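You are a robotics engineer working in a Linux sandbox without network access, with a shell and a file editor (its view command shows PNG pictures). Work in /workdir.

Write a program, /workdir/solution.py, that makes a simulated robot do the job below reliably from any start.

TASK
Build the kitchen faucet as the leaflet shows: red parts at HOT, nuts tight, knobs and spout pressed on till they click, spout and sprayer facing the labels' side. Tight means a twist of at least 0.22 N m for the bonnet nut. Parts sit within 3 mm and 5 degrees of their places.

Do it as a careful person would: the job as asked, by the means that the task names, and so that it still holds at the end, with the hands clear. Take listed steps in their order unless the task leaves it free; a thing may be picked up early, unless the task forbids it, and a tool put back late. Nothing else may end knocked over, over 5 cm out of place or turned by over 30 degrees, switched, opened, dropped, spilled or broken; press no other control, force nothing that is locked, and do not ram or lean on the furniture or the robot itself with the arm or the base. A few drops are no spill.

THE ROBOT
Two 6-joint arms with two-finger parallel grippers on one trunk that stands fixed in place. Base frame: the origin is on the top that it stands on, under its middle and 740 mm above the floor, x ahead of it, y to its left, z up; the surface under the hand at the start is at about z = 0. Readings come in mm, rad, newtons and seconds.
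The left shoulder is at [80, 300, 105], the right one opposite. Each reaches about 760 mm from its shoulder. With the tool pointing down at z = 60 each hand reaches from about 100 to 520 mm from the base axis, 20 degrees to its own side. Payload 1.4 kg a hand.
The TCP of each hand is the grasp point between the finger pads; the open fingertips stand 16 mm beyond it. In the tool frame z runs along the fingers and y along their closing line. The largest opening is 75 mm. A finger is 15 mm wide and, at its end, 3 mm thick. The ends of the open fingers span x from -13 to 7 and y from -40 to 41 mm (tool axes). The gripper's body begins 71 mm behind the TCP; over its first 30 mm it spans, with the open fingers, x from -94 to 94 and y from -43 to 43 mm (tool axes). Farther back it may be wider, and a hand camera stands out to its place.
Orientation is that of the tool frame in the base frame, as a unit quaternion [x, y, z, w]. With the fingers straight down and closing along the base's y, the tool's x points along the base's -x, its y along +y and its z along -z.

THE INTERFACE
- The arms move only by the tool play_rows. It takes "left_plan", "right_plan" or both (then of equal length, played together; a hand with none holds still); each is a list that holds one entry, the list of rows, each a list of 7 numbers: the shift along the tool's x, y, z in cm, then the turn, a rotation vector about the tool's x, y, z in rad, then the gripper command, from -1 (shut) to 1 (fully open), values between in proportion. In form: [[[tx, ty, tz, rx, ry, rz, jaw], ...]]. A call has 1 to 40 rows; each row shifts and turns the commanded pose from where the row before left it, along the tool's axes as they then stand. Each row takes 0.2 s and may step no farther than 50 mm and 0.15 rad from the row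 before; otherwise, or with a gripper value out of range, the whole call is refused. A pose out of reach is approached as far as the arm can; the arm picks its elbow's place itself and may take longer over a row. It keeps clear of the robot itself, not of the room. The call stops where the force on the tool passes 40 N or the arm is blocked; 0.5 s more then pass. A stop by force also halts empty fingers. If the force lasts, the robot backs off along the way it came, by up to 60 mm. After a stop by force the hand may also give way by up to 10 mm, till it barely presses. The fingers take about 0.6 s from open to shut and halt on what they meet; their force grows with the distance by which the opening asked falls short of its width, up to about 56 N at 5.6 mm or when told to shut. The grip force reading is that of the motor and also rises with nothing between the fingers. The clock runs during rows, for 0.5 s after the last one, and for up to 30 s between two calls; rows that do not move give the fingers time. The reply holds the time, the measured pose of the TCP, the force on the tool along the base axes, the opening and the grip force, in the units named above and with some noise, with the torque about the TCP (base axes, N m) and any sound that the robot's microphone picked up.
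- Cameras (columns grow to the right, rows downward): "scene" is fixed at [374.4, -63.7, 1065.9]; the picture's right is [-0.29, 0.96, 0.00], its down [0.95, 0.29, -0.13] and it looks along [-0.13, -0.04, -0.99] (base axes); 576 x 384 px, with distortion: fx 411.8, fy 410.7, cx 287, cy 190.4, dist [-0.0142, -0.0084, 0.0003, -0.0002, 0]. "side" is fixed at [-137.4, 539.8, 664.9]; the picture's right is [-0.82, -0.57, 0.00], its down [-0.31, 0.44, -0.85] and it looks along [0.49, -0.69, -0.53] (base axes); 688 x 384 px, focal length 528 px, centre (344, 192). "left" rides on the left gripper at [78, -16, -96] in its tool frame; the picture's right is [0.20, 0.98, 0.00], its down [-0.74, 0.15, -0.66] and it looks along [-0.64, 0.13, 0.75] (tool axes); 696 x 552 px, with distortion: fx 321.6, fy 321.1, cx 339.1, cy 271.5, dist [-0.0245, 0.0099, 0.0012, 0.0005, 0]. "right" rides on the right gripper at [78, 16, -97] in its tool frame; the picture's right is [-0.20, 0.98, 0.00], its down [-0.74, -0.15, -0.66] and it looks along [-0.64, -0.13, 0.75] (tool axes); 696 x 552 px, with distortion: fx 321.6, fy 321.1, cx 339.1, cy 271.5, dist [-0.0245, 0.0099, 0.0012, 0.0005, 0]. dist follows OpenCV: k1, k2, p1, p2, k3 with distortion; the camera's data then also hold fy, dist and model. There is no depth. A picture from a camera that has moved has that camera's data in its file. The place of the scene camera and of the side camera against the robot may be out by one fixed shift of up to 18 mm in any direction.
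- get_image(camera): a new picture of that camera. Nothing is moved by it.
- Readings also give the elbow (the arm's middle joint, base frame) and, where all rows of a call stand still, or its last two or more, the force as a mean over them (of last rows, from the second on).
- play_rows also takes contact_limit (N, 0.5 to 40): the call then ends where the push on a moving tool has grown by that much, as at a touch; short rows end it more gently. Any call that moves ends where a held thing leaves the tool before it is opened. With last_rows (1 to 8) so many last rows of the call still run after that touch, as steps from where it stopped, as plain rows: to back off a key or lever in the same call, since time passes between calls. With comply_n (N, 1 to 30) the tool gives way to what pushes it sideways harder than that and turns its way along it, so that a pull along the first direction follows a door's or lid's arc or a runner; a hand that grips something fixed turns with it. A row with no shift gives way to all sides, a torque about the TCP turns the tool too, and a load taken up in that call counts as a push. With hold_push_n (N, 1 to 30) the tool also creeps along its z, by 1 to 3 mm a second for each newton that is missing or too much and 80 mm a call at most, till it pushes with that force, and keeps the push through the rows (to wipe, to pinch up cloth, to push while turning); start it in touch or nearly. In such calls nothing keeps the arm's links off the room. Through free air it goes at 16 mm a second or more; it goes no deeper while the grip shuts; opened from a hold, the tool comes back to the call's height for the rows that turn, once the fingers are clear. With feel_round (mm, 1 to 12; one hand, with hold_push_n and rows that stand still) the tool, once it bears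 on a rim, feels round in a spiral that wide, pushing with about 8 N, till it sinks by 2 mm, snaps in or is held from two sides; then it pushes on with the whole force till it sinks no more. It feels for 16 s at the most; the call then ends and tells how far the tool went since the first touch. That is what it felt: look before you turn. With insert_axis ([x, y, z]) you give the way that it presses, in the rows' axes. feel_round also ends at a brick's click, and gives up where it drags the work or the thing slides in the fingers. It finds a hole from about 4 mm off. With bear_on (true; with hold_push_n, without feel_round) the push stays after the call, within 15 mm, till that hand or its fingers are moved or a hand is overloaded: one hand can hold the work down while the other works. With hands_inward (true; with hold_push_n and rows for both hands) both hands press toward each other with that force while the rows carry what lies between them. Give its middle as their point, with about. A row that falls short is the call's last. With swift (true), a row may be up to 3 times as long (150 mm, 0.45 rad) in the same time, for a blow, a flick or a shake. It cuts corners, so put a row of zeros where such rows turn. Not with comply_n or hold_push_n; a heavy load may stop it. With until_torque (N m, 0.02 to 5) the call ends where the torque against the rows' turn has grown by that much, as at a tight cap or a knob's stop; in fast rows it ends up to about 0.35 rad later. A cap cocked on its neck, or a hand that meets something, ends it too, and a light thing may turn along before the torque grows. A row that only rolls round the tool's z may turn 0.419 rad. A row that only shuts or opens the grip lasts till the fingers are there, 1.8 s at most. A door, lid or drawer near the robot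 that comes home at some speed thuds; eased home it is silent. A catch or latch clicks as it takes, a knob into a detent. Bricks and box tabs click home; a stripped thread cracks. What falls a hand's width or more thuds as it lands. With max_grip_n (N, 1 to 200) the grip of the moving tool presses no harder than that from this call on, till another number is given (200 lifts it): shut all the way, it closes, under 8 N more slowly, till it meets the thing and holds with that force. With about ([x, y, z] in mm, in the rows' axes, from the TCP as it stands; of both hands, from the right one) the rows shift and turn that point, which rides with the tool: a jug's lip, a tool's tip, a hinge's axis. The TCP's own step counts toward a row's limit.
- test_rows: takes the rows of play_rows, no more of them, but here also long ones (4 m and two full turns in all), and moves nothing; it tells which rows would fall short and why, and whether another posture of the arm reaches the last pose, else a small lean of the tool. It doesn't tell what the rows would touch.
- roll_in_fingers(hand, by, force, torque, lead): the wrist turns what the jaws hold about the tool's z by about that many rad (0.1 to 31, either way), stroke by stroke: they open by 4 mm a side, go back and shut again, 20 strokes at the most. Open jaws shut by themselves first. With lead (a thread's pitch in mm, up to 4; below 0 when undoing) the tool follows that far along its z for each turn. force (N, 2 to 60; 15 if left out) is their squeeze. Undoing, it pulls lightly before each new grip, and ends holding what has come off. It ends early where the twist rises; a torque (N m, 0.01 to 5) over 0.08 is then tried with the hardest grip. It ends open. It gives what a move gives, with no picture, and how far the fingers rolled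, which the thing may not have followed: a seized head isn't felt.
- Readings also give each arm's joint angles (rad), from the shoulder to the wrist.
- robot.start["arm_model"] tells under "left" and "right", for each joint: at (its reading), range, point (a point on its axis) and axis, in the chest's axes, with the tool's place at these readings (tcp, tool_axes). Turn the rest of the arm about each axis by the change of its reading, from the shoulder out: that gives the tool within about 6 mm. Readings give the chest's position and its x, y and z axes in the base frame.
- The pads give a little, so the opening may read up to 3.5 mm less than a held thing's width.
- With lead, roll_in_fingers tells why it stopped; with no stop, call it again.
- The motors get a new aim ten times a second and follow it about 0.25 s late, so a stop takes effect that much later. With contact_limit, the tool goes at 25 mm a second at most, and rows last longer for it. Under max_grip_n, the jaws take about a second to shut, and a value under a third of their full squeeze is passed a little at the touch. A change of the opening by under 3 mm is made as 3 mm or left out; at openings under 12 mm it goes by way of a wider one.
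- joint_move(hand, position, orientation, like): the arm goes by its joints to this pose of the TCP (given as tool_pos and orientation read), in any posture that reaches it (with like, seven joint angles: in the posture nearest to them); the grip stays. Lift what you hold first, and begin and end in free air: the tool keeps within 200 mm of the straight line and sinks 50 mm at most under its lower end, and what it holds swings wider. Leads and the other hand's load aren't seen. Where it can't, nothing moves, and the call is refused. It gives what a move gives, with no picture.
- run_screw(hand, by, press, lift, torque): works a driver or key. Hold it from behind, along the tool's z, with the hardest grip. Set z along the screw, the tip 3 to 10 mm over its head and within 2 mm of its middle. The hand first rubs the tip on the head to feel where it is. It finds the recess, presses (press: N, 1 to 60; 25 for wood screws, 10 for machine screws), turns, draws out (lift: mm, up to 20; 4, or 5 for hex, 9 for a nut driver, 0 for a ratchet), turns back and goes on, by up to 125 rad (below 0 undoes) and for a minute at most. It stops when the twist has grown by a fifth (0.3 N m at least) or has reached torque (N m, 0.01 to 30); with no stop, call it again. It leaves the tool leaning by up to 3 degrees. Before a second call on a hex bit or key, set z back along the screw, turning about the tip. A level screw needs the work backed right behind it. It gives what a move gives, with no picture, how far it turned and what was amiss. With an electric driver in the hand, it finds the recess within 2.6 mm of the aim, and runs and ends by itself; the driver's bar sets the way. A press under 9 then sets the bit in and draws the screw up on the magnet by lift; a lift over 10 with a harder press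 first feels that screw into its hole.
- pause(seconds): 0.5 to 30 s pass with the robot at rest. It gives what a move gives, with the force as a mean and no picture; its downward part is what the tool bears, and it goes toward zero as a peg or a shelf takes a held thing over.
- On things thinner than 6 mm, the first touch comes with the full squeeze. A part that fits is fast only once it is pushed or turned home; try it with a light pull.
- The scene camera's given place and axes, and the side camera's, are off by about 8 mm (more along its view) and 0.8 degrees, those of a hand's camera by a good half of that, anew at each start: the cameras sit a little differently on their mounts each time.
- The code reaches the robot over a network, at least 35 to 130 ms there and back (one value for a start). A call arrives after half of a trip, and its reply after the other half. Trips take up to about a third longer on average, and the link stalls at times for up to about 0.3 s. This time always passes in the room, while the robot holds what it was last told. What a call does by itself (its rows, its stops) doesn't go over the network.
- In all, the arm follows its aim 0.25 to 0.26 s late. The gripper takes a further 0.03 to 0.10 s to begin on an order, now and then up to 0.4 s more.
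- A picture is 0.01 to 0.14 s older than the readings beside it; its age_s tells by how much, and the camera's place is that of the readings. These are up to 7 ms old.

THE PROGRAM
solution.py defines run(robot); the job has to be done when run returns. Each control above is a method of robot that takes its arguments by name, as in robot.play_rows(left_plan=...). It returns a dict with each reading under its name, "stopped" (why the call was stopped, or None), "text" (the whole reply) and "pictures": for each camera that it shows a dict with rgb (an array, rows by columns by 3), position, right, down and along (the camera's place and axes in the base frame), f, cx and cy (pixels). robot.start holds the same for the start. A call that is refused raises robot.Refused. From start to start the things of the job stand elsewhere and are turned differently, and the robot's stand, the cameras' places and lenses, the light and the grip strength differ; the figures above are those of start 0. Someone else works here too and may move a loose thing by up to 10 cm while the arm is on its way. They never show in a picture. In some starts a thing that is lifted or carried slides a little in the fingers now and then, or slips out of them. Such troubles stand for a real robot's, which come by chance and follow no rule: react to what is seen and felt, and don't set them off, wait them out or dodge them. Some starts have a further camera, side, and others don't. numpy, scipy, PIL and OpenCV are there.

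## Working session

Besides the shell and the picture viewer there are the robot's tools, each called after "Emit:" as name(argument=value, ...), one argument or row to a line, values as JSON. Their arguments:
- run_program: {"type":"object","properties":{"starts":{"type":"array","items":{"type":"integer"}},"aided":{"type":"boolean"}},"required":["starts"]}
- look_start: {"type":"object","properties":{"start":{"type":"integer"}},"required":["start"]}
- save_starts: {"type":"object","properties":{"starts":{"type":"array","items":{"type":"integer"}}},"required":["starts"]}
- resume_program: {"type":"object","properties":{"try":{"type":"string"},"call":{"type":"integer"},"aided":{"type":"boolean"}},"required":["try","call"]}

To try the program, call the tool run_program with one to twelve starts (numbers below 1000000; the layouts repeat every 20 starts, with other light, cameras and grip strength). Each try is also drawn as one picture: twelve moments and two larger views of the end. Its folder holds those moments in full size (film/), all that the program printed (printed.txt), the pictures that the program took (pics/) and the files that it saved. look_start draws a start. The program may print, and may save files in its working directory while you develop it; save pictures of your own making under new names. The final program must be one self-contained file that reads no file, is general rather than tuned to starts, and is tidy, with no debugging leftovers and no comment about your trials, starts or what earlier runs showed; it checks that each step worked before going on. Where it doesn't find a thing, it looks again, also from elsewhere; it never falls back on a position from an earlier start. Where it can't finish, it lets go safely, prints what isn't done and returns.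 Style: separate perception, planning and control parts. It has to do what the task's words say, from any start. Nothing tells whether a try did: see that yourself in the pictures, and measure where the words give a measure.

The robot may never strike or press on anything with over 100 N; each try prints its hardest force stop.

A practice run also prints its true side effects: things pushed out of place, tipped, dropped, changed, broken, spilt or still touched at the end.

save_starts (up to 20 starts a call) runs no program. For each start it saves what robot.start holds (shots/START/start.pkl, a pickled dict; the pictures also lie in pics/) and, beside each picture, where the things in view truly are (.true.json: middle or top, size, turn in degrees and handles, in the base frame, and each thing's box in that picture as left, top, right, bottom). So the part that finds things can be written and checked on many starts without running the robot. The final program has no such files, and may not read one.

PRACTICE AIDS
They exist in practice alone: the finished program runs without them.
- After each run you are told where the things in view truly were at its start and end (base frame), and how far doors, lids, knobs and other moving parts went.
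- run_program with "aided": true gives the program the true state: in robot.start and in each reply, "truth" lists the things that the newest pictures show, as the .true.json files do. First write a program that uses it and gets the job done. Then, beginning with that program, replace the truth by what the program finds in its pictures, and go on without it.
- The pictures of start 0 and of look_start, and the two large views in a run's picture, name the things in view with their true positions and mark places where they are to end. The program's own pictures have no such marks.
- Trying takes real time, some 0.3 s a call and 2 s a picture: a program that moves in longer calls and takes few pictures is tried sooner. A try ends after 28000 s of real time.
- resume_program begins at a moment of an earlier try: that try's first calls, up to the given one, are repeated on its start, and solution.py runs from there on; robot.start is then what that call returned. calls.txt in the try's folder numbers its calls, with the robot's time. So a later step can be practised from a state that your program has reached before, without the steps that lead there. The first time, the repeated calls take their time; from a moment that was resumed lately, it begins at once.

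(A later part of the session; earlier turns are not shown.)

View /workdir/tmp/sc0.png

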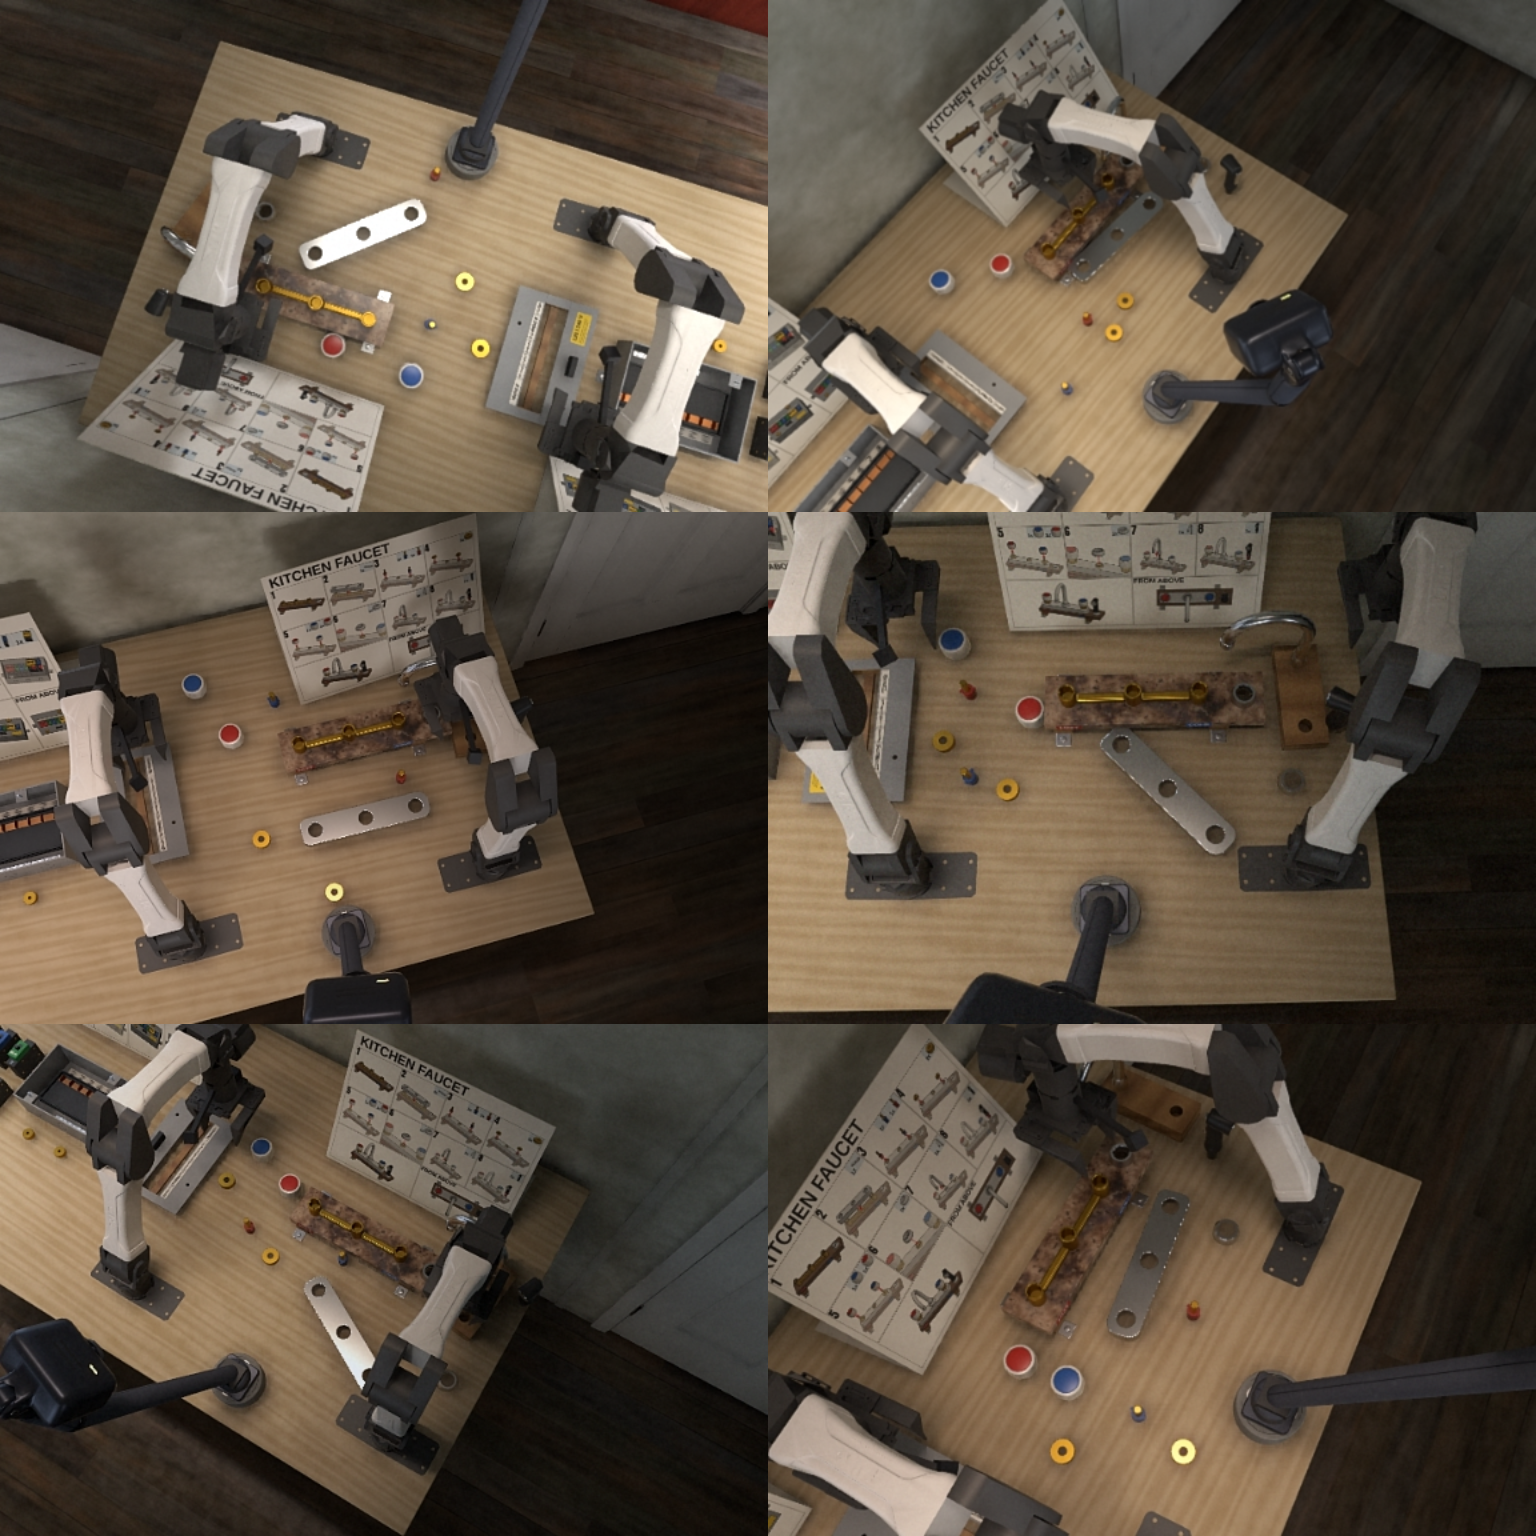

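View /workdir/tmp/sc1.png

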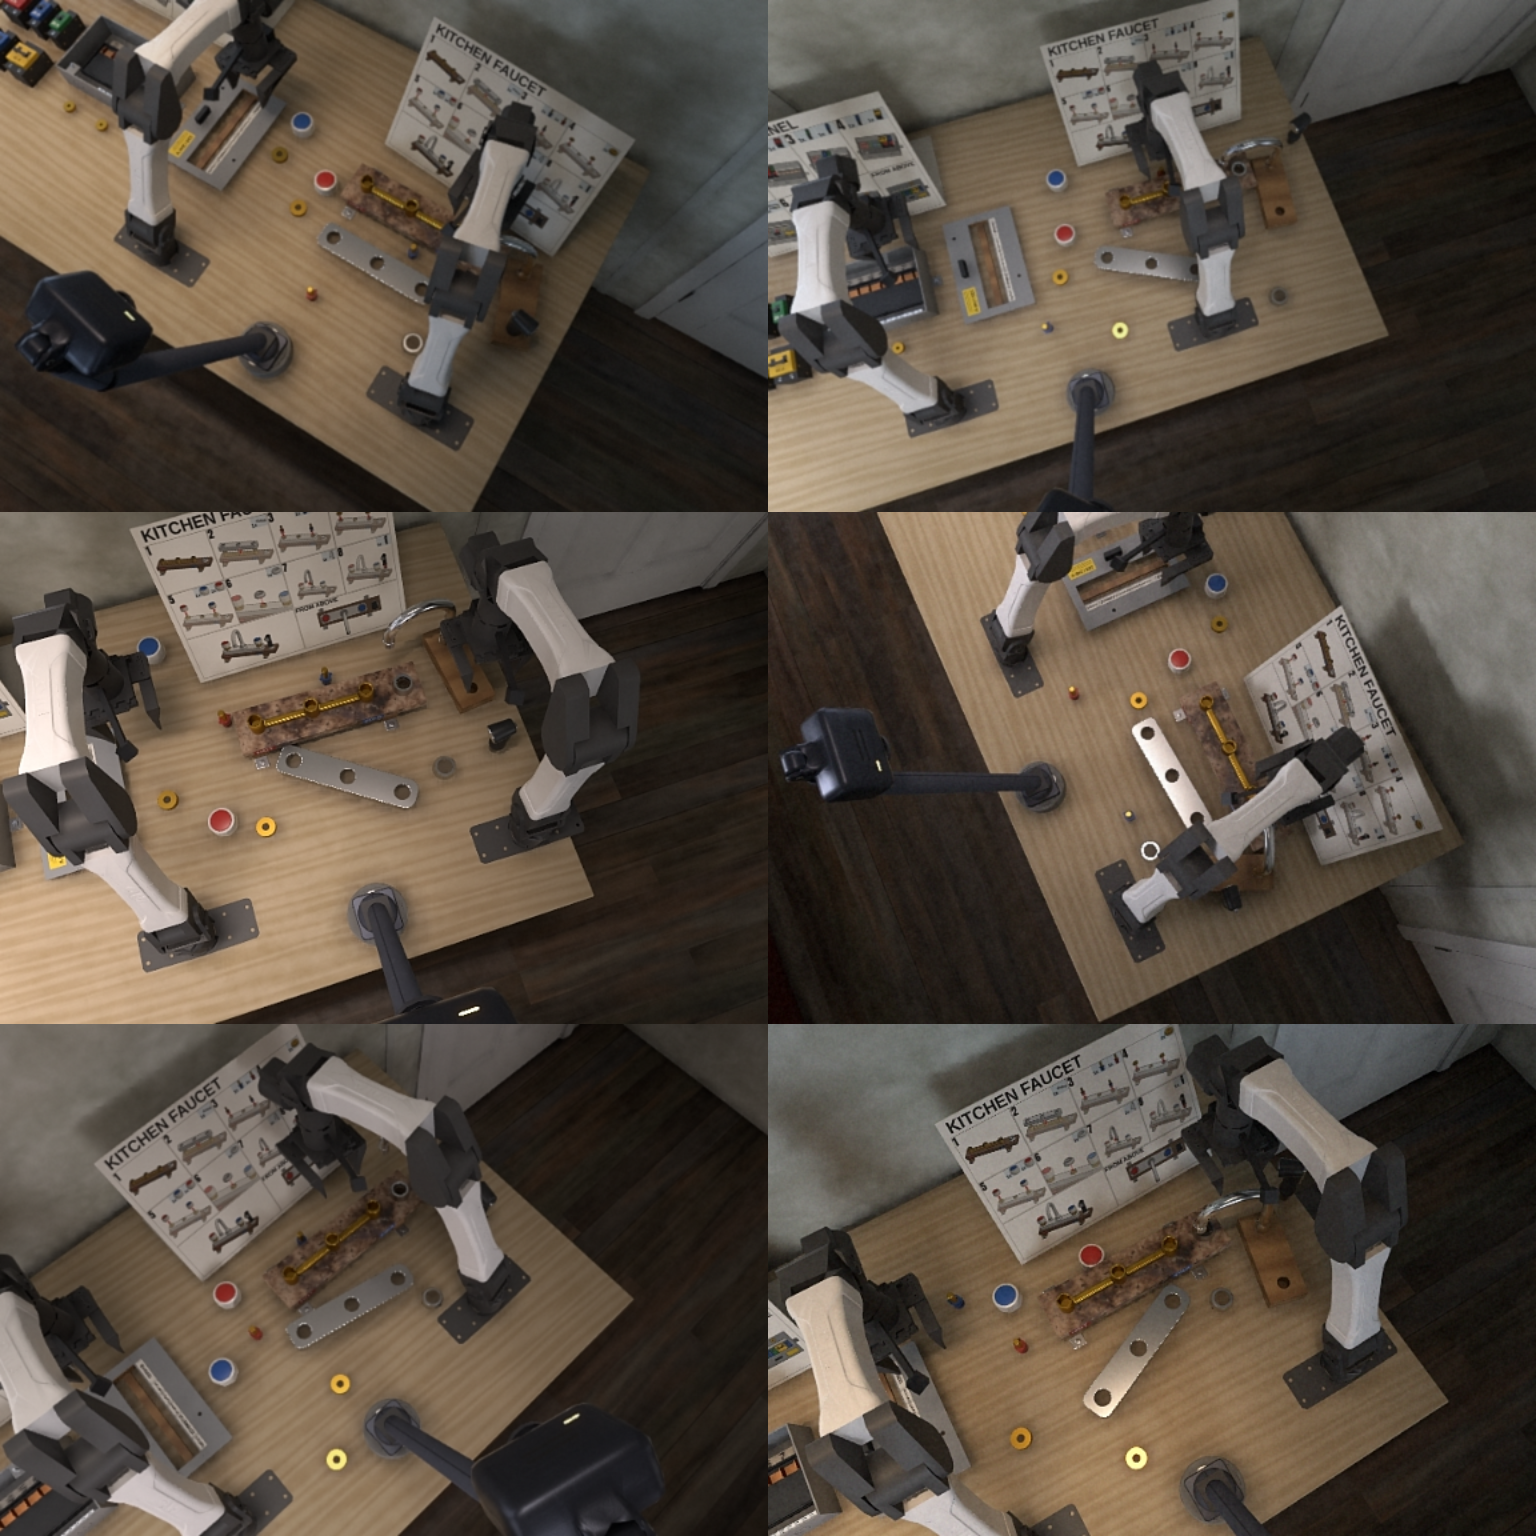

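View /workdir/tmp/sc2.png

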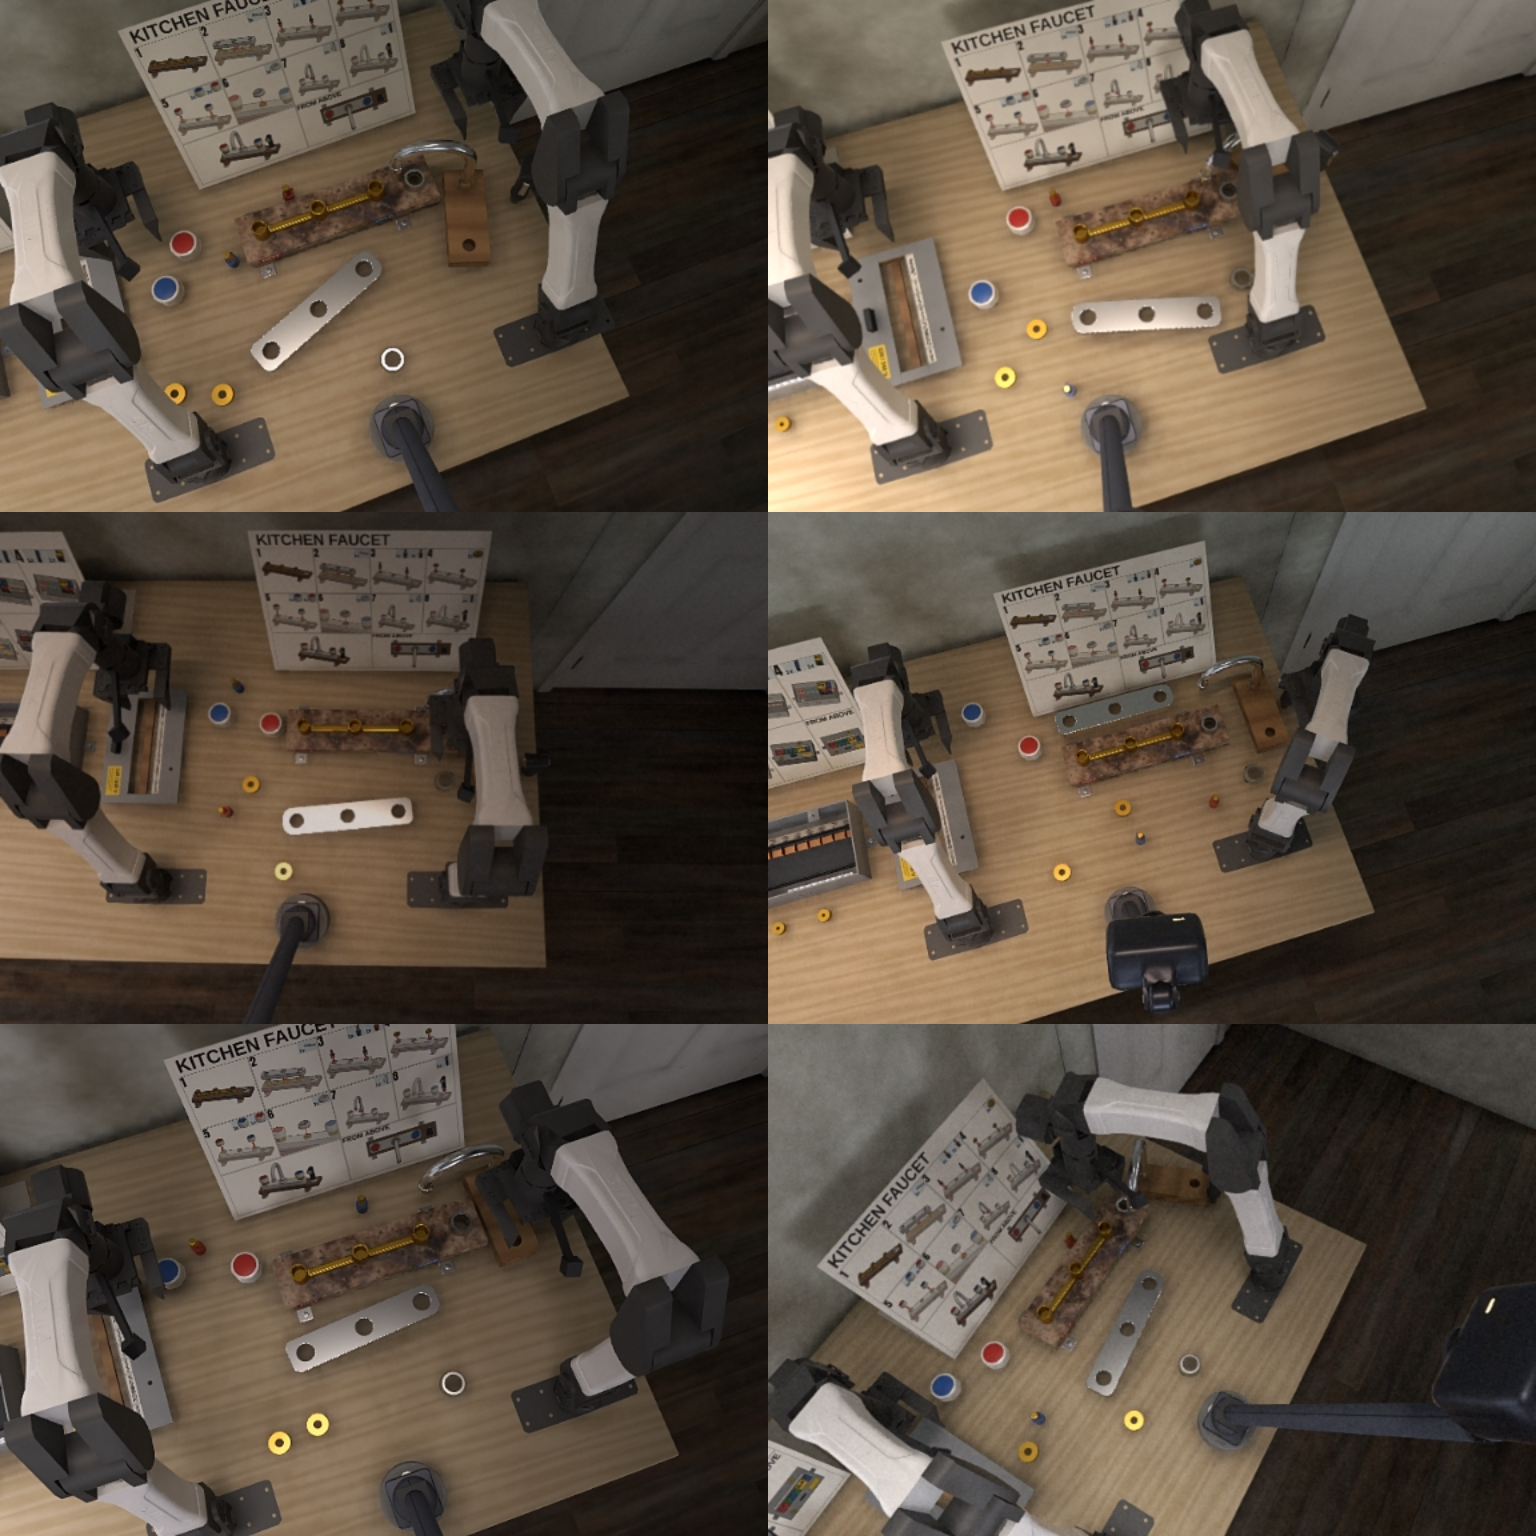

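```bash
cd /workdir; python3 -c "
import json,pickle
for i in range(20):
    t=json.load(open(f'shots/{i}/pics/000_scene.true.json'))['things']
    d=pickle.load(open(f'shots/{i}/start.pkl','rb'))
    print(i,'cam',d['pictures']['scene']['position'],list(d['pictures']), d['left_tool_pos'],d['right_tool_pos'],d['chest position'])
    print('   ','; '.join(f\"{x['name']} {int(x['centre'][0])},{int(x['centre'][1])},{int(x['centre'][2])} y{int(x['yaw'])}\" for x in sorted(t,key=lambda x:x['name'])))
" | cut -c1-700
```

```text
0 cam [ 374.4  -63.7 1065.9] ['scene', 'right', 'left', 'side'] [397.7, 295.6, 114.8] [397.1, -296.3, 120.7] [-0.1, -0.0, 105.1]
    blue cartridge 349,22,27 y-97; blue knob 452,14,19 y61; bonnet nut 249,62,6 y-86; bonnet nut 363,127,6 y-76; cover rest 345,245,9 y-90; deck plate 219,-155,13 y130; faucet leaflet 615,-228,133 y-91; panel cover 345,245,30 y-180; panel leaflet 614,520,133 y-90; parts holder 281,-461,15 y-108; red cartridge 63,-55,27 y13; red knob 441,-144,19 y-178; side sprayer 457,-458,60 y77; spout 352,-420,101 y162; spout ring 233,-355,8 y-36
1 cam [-128.6  223.6 1366.9] ['scene', 'right', 'left', 'side'] [393.7, 296.3, 115.7] [387.6, -221.3, 121.2] [-0.1, 0.1, 105.0]
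    blue cartridge 173,104,27 y-179; blue knob 529,84,19 y-4; bonnet nut 192,-113,6 y23; bonnet nut 169,-44,6 y59; cover rest 345,245,9 y-90; deck plate 294,-220,13 y-97; faucet leaflet 606,-306,133 y-90; panel cover 345,245,30 y-180; panel leaflet 614,520,133 y-90; parts holder 390,-458,15 y-71; red cartridge 228,-32,27 y-85; red knob 450,-18,19 y15; side sprayer 167,-465,60 y69; spout 422,-382,101 y-161; spout ring 247,-477,8 y165
2 cam [ -85.4  -30.7 1350.7] ['scene', 'right', 'left', 'side'] [397.4, 295.5, 123.7] [304.7, -296.0, 126.4] [0.0, 0.1, 104.9]
    blue cartridge 500,38,27 y62; blue knob 573,193,19 y135; bonnet nut 83,9,6 y-129; bonnet nut 220,124,6 y-86; cover rest 345,345,9 y-90; deck plate 207,-86,13 y-91; faucet leaflet 595,-216,133 y-85; panel cover 345,345,30 y-180; panel leaflet 614,620,133 y-90; parts holder 369,-340,15 y-95; red cartridge 272,-175,27 y-4; red knob 444,139,19 y-117; side sprayer 329,-431,60 y-169; spout 429,-284,101 y175; spout ring 228,-394,8 y-53
3 cam [ -57.7  -71.9 1008.4] ['scene', 'right', 'left', 'side'] [397.6, 295.4, 110.9] [380.0, -407.3, 126.8] [-0.0, 0.1, 105.0]
    blue cartridge 210,213,27 y-21; blue knob 440,251,19 y20; bonnet nut 274,262,6 y23; bonnet nut 191,156,6 y-161; cover rest 295,395,9 y-90; deck plate 183,-95,13 y-136; faucet leaflet 564,-47,133 y-90; panel cover 295,395,30 y-180; panel leaflet 564,670,133 y-90; parts holder 334,-313,15 y-88; red cartridge 355,224,27 y99; red knob 316,120,19 y88; side sprayer 289,-357,60 y148; spout 387,-250,100 y-178; spout ring 195,-291,8 y132
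4 cam [ -61.2 -354.5 1338.5] ['scene', 'right', 'left', 'side'] [398.1, 295.5, 117.0] [302.8, -296.7, 128.2] [0.1, 0.0, 105.1]
    blue cartridge 319,-43,27 y-164; blue knob 446,242,19 y42; bonnet nut 251,93,6 y-44; bonnet nut 349,272,6 y161; cover rest 345,395,9 y-90; deck plate 186,-126,13 y61; faucet leaflet 607,-90,133 y-90; panel cover 345,395,30 y-180; panel leaflet 614,670,133 y-90; parts holder 388,-325,15 y-97; red cartridge 281,165,27 y-110; red knob 403,141,19 y-180; side sprayer 426,-404,60 y-112; spout 451,-272,101 y173; spout ring 209,-350,8 y57
5 cam [ 59.6 237.4 991.9] ['scene', 'right', 'left', 'side'] [393.4, 295.9, 117.2] [387.8, -219.2, 122.6] [0.1, -0.0, 105.2]
    blue cartridge 165,91,27 y167; blue knob 278,96,19 y105; bonnet nut 239,185,6 y-120; bonnet nut 84,109,6 y65; cover rest 345,345,9 y-90; deck plate 257,-130,13 y96; faucet leaflet 594,-23,133 y-86; panel cover 345,345,30 y-180; panel leaflet 614,620,133 y-90; parts holder 392,-400,15 y-93; red cartridge 160,-85,27 y-21; red knob 356,99,19 y84; side sprayer 247,-362,60 y-85; spout 451,-342,100 y177; spout ring 171,-237,8 y-164
6 cam [-102.6 -325.5 1275.7] ['scene', 'right', 'left', 'side'] [397.5, 296.3, 125.0] [388.5, -219.5, 128.2] [-0.1, 0.0, 105.1]
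    blue cartridge 312,-138,27 y3; blue knob 438,207,19 y-39; bonnet nut 277,113,6 y63; bonnet nut 359,214,6 y15; cover rest 345,345,9 y-90; deck plate 255,-90,13 y-91; faucet leaflet 569,-179,133 y-96; panel cover 345,345,30 y-180; panel leaflet 614,620,133 y-90; parts holder 325,-362,15 y-72; red cartridge 136,-14,27 y162; red knob 350,92,19 y-63; side sprayer 271,-384,66 y-12; spout 359,-287,101 y-162; spout ring 156,-229,8 y108
7 cam [  -7.9 -118.  1125.6] ['scene', 'right', 'left', 'side'] [394.4, 295.9, 117.1] [396.7, -296.3, 121.7] [-0.1, 0.1, 104.9]
    blue cartridge 162,53,27 y-27; blue knob 491,-58,19 y115; bonnet nut 109,-97,6 y112; bonnet nut 266,-2,6 y82; cover rest 345,145,9 y-90; deck plate 230,-209,13 y64; faucet leaflet 614,-325,133 y-90; panel cover 345,145,30 y-180; panel leaflet 614,420,133 y-90; parts holder 312,-537,15 y-97; red cartridge 431,-298,27 y175; red knob 355,-42,19 y-84; side sprayer 424,-627,60 y-159; spout 374,-484,101 y173; spout ring 73,-462,8 y-96
8 cam [ -29.    14.9 1015.2] ['scene', 'right', 'left', 'side'] [397.3, 295.8, 125.4] [306.9, -296.4, 125.7] [-0.1, 0.1, 105.1]
    blue cartridge 445,-38,27 y103; blue knob 600,267,19 y137; bonnet nut 203,143,6 y111; bonnet nut 304,299,6 y98; cover rest 345,445,9 y-90; deck plate 245,-21,13 y-124; faucet leaflet 613,-15,133 y-89; panel cover 345,445,30 y-180; parts holder 393,-285,15 y-83; red cartridge 419,163,27 y114; red knob 232,211,19 y168; side sprayer 222,-293,60 y-175; spout 440,-218,101 y-173; spout ring 213,-196,8 y-169
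9 cam [ 131.6 -279.  1391.1] ['scene', 'right', 'left', 'side'] [396.6, 295.9, 116.8] [388.6, -219.7, 122.3] [0.1, -0.0, 104.9]
    blue cartridge 140,-129,27 y132; blue knob 516,240,19 y180; bonnet nut 259,83,6 y-98; bonnet nut 486,163,6 y136; cover rest 345,345,9 y-90; deck plate 252,-92,13 y-86; faucet leaflet 559,-182,133 y-95; panel cover 345,345,30 y-180; panel leaflet 614,620,133 y-90; parts holder 272,-318,15 y-114; red cartridge 142,152,27 y33; red knob 372,122,19 y8; side sprayer 247,-361,60 y171; spout 346,-284,100 y157; spout ring 148,-210,8 y-169
10 cam [ -39.2   74.4 1015. ] ['scene', 'right', 'left', 'side'] [396.5, 296.0, 115.1] [387.8, -220.5, 120.9] [-0.1, -0.0, 105.1]
    blue cartridge 383,-111,27 y167; blue knob 277,158,19 y77; bonnet nut 121,15,6 y89; bonnet nut 26,105,6 y-134; cover rest 295,295,9 y-90; deck plate 218,-97,13 y-101; faucet leaflet 558,-119,133 y-87; panel cover 295,295,30 y-180; panel leaflet 564,570,133 y-90; parts holder 290,-422,15 y-113; red cartridge 295,71,27 y-148; red knob 390,66,19 y-164; side sprayer 192,-409,60 y81; spout 365,-388,101 y157; spout ring 129,-224,8 y180
11 cam [ 47.8  57.7 984.9] ['scene', 'right', 'left', 'side'] [397.7, 295.8, 114.5] [398.2, -296.1, 126.5] [0.2, -0.1, 104.9]
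    blue cartridge 493,222,27 y-111; blue knob 451,141,19 y6; bonnet nut 101,79,6 y-12; bonnet nut 224,228,6 y-171; cover rest 345,395,9 y-90; deck plate 254,-13,13 y-66; faucet leaflet 604,-114,133 y-88; panel cover 345,395,30 y-180; panel leaflet 614,670,133 y-90; parts holder 279,-302,15 y-104; red cartridge 361,159,27 y-18; red knob 441,-24,19 y25; side sprayer 378,-395,60 y140; spout 347,-256,101 y166; spout ring 260,-185,8 y-101
12 cam [  5.3  21.5 992.2] ['scene', 'right', 'left', 'side'] [397.0, 295.8, 117.2] [397.8, -298.2, 122.2] [-0.0, -0.0, 105.0]
    blue cartridge 357,172,27 y166; blue knob 343,287,19 y0; bonnet nut 148,251,6 y32; bonnet nut 176,323,6 y3; cover rest 345,445,9 y-90; deck plate 225,60,13 y-68; faucet leaflet 611,-16,133 y-89; panel cover 345,445,30 y-180; parts holder 291,-233,15 y-109; red cartridge 438,45,27 y-55; red knob 410,239,19 y-100; side sprayer 302,-337,60 y54; spout 363,-193,101 y161; spout ring 105,-26,8 y146
13 cam [ -47.   -57.4 1081.7] ['scene', 'right', 'left', 'side'] [397.6, 295.9, 119.8] [396.8, -296.8, 122.0] [-0.1, -0.1, 105.0]
    blue cartridge 78,52,27 y8; blue knob 283,151,19 y-145; bonnet nut 197,79,6 y-71; bonnet nut 133,152,6 y-9; cover rest 295,295,9 y-90; deck plate 162,-111,13 y75; faucet leaflet 568,-135,133 y-90; panel cover 295,295,30 y-180; panel leaflet 564,570,133 y-90; parts holder 332,-408,15 y-70; red cartridge 420,-16,27 y169; red knob 397,55,19 y148; side sprayer 338,-497,60 y112; spout 363,-332,101 y-160; spout ring 175,-294,8 y78
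14 cam [ 102.5 -155.1 1025.2] ['scene', 'right', 'left', 'side'] [396.6, 295.8, 127.7] [304.5, -295.9, 126.0] [0.1, -0.1, 105.2]
    blue cartridge 475,159,27 y-141; blue knob 411,188,19 y89; bonnet nut 92,44,6 y43; bonnet nut 266,120,6 y-112; cover rest 345,345,9 y-90; deck plate 202,-81,13 y96; faucet leaflet 614,-125,133 y-90; panel cover 345,345,30 y-180; panel leaflet 614,620,133 y-90; parts holder 356,-363,15 y-89; red cartridge 208,164,27 y141; red knob 390,81,19 y132; side sprayer 299,-439,60 y179; spout 410,-301,101 y-179; spout ring 278,-278,8 y-160
15 cam [-143.7    3.7 1361.2] ['scene', 'right', 'left', 'side'] [398.4, 295.8, 113.3] [236.7, -459.7, 127.0] [-0.2, -0.1, 104.9]
    blue cartridge 139,-62,27 y-158; blue knob 502,206,19 y-161; bonnet nut 214,-45,6 y-2; bonnet nut 119,109,6 y-130; cover rest 295,345,9 y-90; deck plate 428,-89,13 y-90; faucet leaflet 564,-125,133 y-90; panel cover 295,345,30 y-180; panel leaflet 564,620,133 y-90; parts holder 335,-390,15 y-90; red cartridge 170,-229,27 y-54; red knob 394,107,19 y172; side sprayer 344,-447,60 y136; spout 390,-329,101 y-180; spout ring 207,-331,8 y-70
16 cam [  97.4   15.1 1013.5] ['scene', 'right', 'left', 'side'] [397.1, 295.9, 123.2] [305.9, -296.9, 125.7] [0.0, -0.1, 105.1]
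    blue cartridge 469,-78,27 y135; blue knob 459,260,19 y0; bonnet nut 148,104,6 y104; bonnet nut 140,169,6 y5; cover rest 345,395,9 y-90; deck plate 269,-14,13 y-85; faucet leaflet 614,-75,133 y-90; panel cover 345,395,30 y-180; panel leaflet 614,670,133 y-90; parts holder 380,-295,15 y-88; red cartridge 487,204,27 y49; red knob 427,138,19 y-155; side sprayer 353,-392,60 y-104; spout 433,-233,101 y-178; spout ring 138,-119,8 y-131
17 cam [ 32.7 193.7 991.7] ['scene', 'right', 'left', 'side'] [397.4, 295.6, 111.6] [384.9, -220.6, 132.5] [-0.1, 0.0, 105.0]
    blue cartridge 289,164,27 y-165; blue knob 465,206,19 y87; bonnet nut 142,80,6 y-174; bonnet nut 273,220,6 y-133; cover rest 345,345,9 y-90; deck plate 239,-55,13 y-83; faucet leaflet 593,-51,133 y-88; panel cover 345,345,30 y-180; panel leaflet 614,620,133 y-90; parts holder 337,-380,15 y-68; red cartridge 436,-156,27 y39; red knob 424,111,19 y96; side sprayer 245,-402,60 y75; spout 365,-303,100 y-158; spout ring 106,-60,8 y-143
18 cam [  99.8   21.4 1016. ] ['scene', 'right', 'left', 'side'] [397.0, 296.1, 125.2] [297.7, -243.7, 125.9] [-0.1, 0.1, 104.9]
    blue cartridge 464,169,27 y87; blue knob 408,258,19 y153; bonnet nut 164,101,6 y-128; bonnet nut 214,184,6 y-17; cover rest 345,395,9 y-90; deck plate 243,-18,13 y-93; faucet leaflet 614,-75,133 y-90; panel cover 345,395,30 y-180; panel leaflet 614,670,133 y-90; parts holder 402,-345,15 y-102; red cartridge 135,-16,27 y85; red knob 397,141,19 y57; side sprayer 305,-335,60 y50; spout 468,-297,101 y168; spout ring 223,-268,8 y-79
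19 cam [ -45.5 -278.2 1016.3] ['scene', 'right', 'left', 'side'] [393.6, 296.1, 115.7] [396.9, -295.8, 120.8] [0.1, -0.0, 105.0]
    blue cartridge 175,-54,27 y123; blue knob 538,32,19 y58; bonnet nut 171,19,6 y-28; bonnet nut 165,99,6 y177; cover rest 345,245,9 y-90; deck plate 271,-187,13 y-96; faucet leaflet 571,-295,133 y-93; panel cover 345,245,30 y-180; panel leaflet 614,520,133 y-90; parts holder 232,-463,15 y-115; red cartridge 156,-175,27 y-41; red knob 423,-21,19 y-102; side sprayer 178,-443,66 y-55; spout 308,-431,101 y155; spout ring 151,-301,8 y90
```

Emit:
look_start(
  start=3,
)

```text
clock: 0.0
left_tool_pos: [397.6, 295.4, 110.9]
left_orientation: [-0.001, 1.0, -0.003, -0.006]
left_force: [-0.8, 1.4, 0.5]
left_wrist_torque: [0.01, -0.02, 0.04]
left_finger_gap: 74.9
left_finger_force: 0.1
left_joint angles: [0.009, 0.44, 0.0, 1.344, 1.37, 1.564, 0.01]
left_elbow: [192.9, 298.9, 343.9]
right_tool_pos: [380.0, -407.3, 126.8]
right_orientation: [0.006, 1.0, 0.003, -0.009]
right_force: [0.0, 0.3, 1.1]
right_wrist_torque: [-0.02, 0.03, 0.02]
right_finger_gap: 74.9
right_finger_force: 0.0
right_joint angles: [-0.29, 0.442, 0.0, 1.279, 1.438, 1.569, -0.278]
right_elbow: [187.0, -338.0, 344.0]
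chest position: [-0.0, 0.1, 105.0]
chest axes: [[1.0, 0.0, 0.0], [0.0, 1.0, 0.0], [0.0, 0.0, 1.0]]
pictures: runs/002_start3/pics/000_scene.png, runs/002_start3/pics/000_right.png, runs/002_start3/pics/000_left.png, runs/002_start3/pics/000_side.png
```

```bash
cd /workdir; python3 -c "
import cv2,numpy as np
ims=[cv2.imread(f'shots/{i}/pics/000_right.png') for i in (1,2,4,5)]
cv2.imwrite('tmp/a.png',np.vstack([np.hstack(ims[k*2:k*2+2]) for k in range(2)]))
"
```

```text
(no output)
```

View /workdir/tmp/a.png

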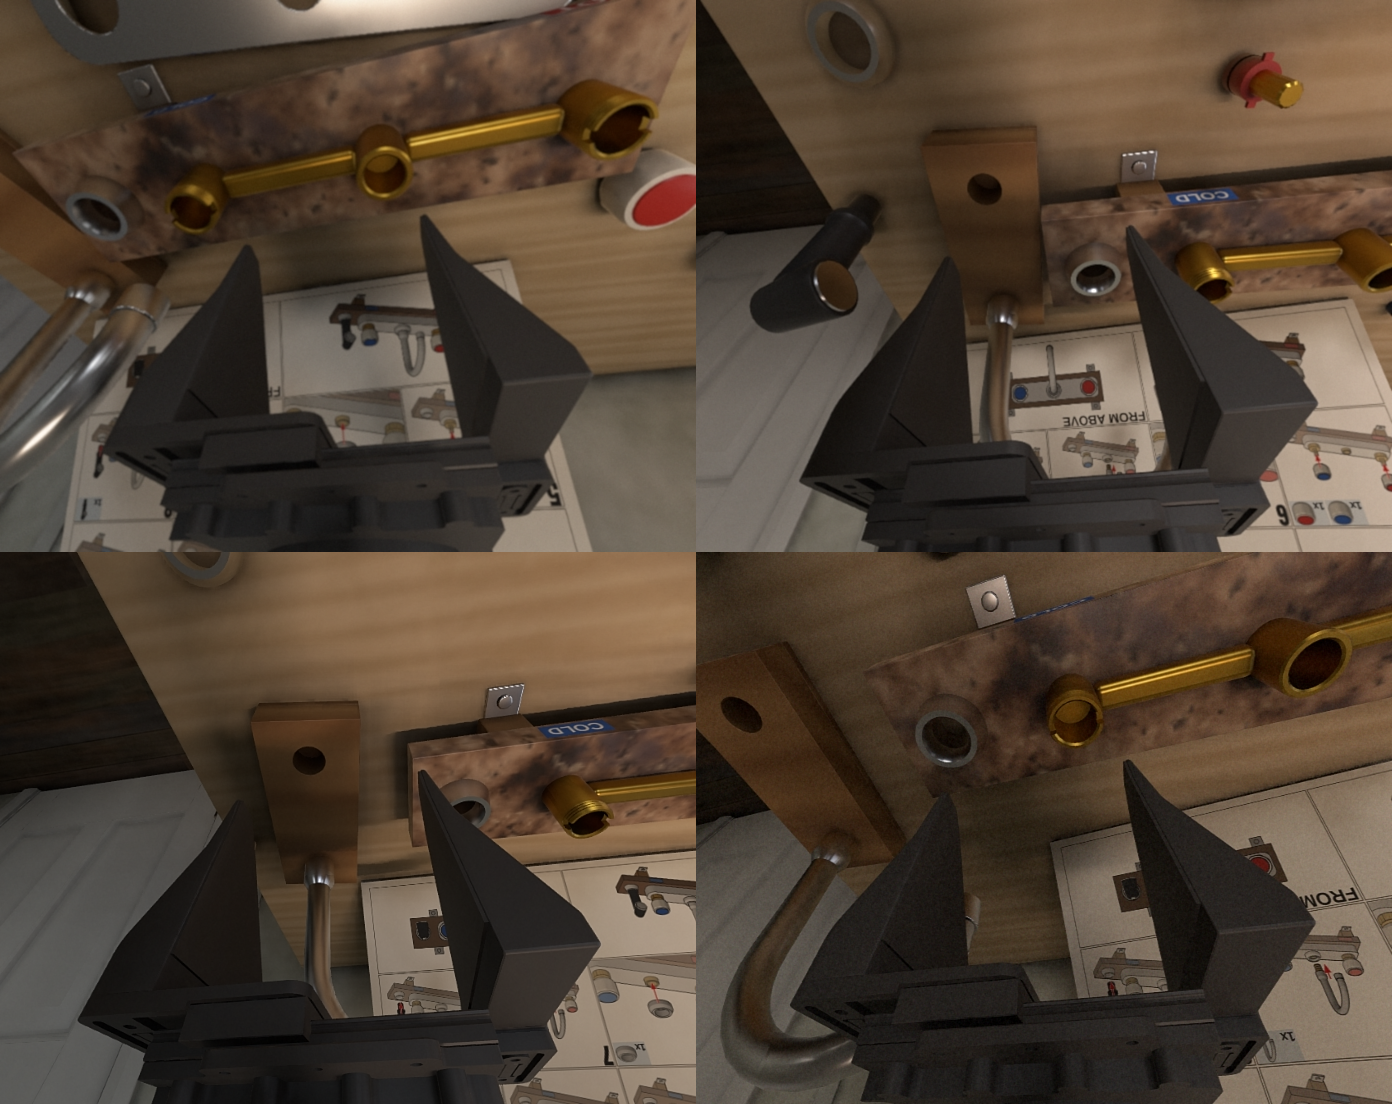

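```bash
cd /workdir; python3 -c "
import cv2,numpy as np
a=cv2.imread('runs/002_start3/pics/000_scene.png');b=cv2.imread('runs/002_start3/pics/000_side.png')
a=cv2.resize(a,None,fx=2,fy=2);b=cv2.resize(b,(a.shape[1],int(b.shape[0]*a.shape[1]/b.shape[1])))
cv2.imwrite('tmp/a.png',np.vstack([a,b]))
"; ls -R runs
```

```text
runs:
002_start3

runs/002_start3:
pics

runs/002_start3/pics:
000_left.json
000_left.png
000_right.json
000_right.png
000_scene.json
000_scene.png
000_side.json
000_side.png
```

View /workdir/tmp/a.png

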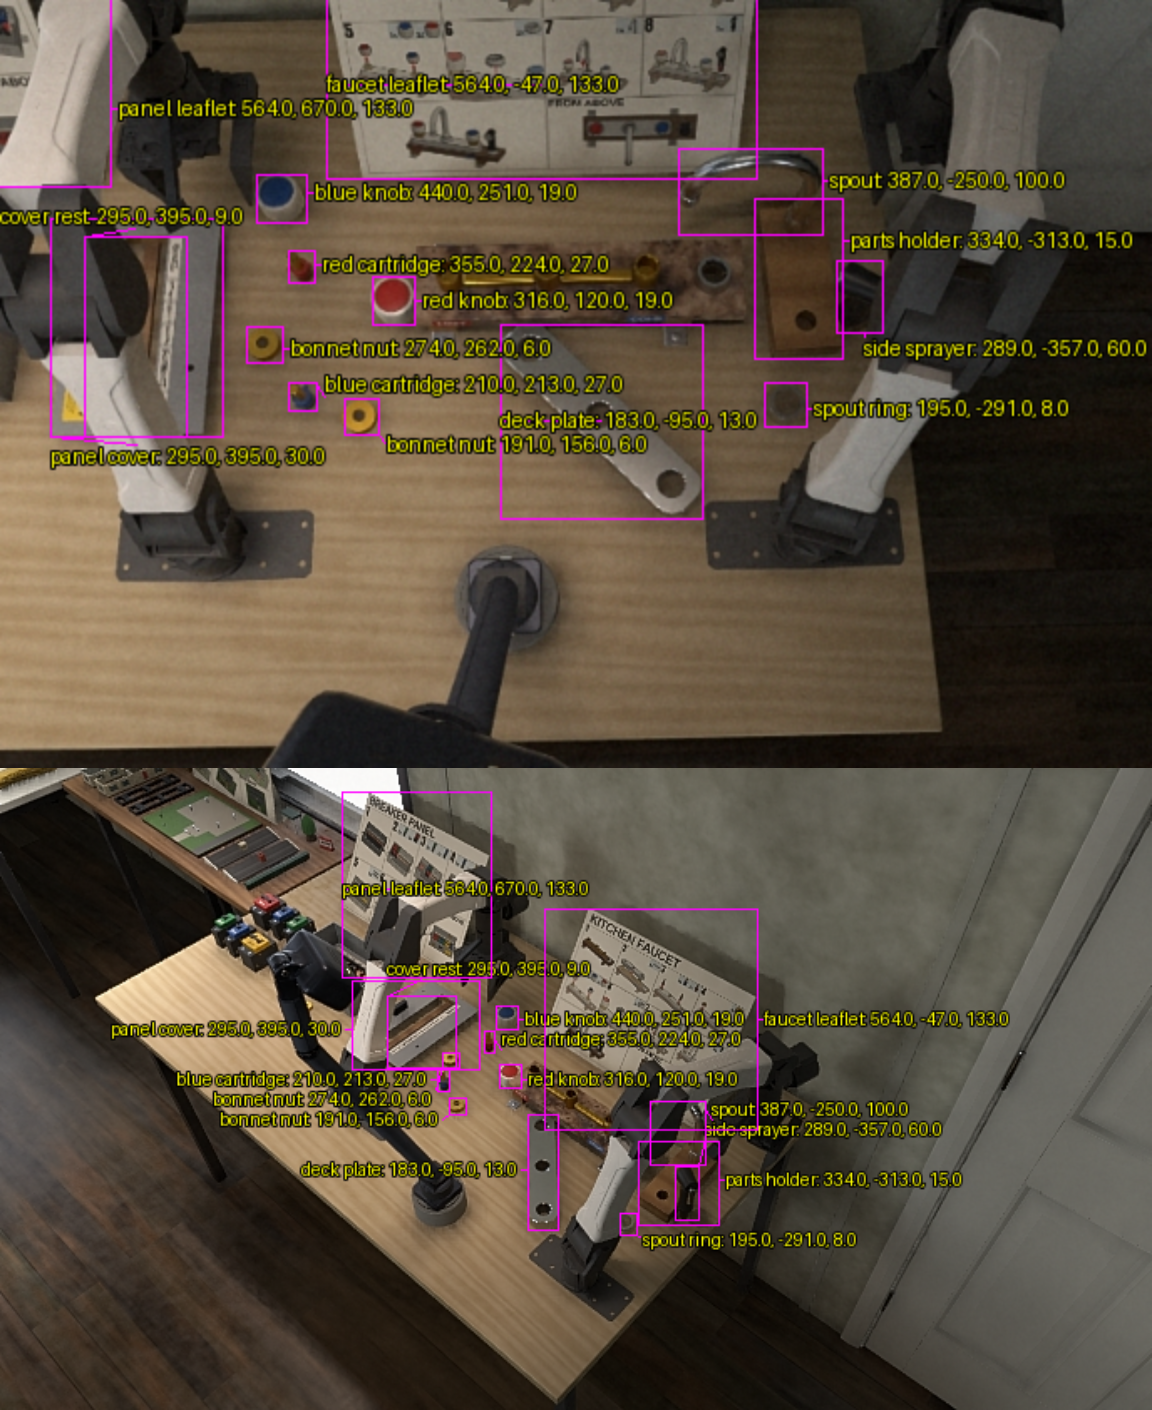

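```bash
cd /workdir; cat > solution.py <<'EOF'
import os, pickle, time
import numpy as np
from scipy.spatial.transform import Rotation as Rot

DOWN = np.diag([-1.0, 1.0, -1.0])
LOG = []

def pose(r, h):
    return np.array(r[h + '_tool_pos'], float), Rot.from_quat(r[h + '_orientation']).as_matrix()

def rows_to(p0, R0, p1, R1, jaw, step=30., ang=0.12):
    rv = Rot.from_matrix(R0.T @ R1).as_rotvec()
    n = max(1, int(np.ceil(max(np.linalg.norm(p1 - p0) / step, np.linalg.norm(rv) / ang))))
    rows = []; R = R0.copy()
    for i in range(n):
        d = R.T @ (p1 - p0) / n / 10
        rows.append([*map(float, d), *map(float, rv / n), jaw])
        R = R @ Rot.from_rotvec(rv / n).as_matrix()
    return rows

def run(robot):
    print(os.getcwd(), os.listdir('.'))
    print([k for k in dir(robot) if not k.startswith('_')])
    last = robot.start
    def go(h, p, yaw=0, pitch=0, jaw=1.0):
        nonlocal last
        R1 = Rot.from_euler('z', yaw, degrees=True).as_matrix() @ Rot.from_euler('y', -pitch, degrees=True).as_matrix() @ DOWN
        p0, R0 = pose(last, h)
        rows = rows_to(p0, R0, np.array(p, float), R1, jaw)
        t = time.time()
        last = robot.play_rows(**{h + '_plan': [rows]})
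        p2, R2 = pose(last, h)
        print(h, p, yaw, pitch, '->', p2 - p, np.degrees(Rot.from_matrix(R2 @ R1.T).as_rotvec()).round(2), last['stopped'], list(last.get('pictures', {})), last[h + '_force'], round(time.time() - t, 2))
        LOG.append(last)
    def shot(c):
        t = time.time()
        r = robot.get_image(camera=c)
        print('shot', c, time.time() - t)
        LOG.append(r)
        return r
    go('left', [397, 295, 250])
    print(last['text'])
    go('right', [380, -407, 300])
    go('right', [330, -50, 300], 0, 30)
    r = shot('right'); print(r['text']); print(r.keys())
    go('right', [430, -50, 260], 0, 45); shot('right')
    go('right', [470, 40, 230], 0, 55); shot('right')
    go('right', [470, -120, 230], 0, 55); shot('right')
    go('right', [440, -120, 150], 0, 55); shot('right')
    go('right', [440, 40, 150], 0, 55); shot('right')
    for i in range(3):
        last = robot.play_rows(right_plan=[[[0, 0, 0, 0, 0, 0, 1]]])
        print(last['right_tool_pos'], last['right_orientation'], last['right_force'], last['clock'])
    print(robot.test_rows(right_plan=[[[0, 0, 40, 0, 0, 0, 1]]]))
    pickle.dump(LOG, open('log.pkl', 'wb'))
EOF
```

```text
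(no output)
```

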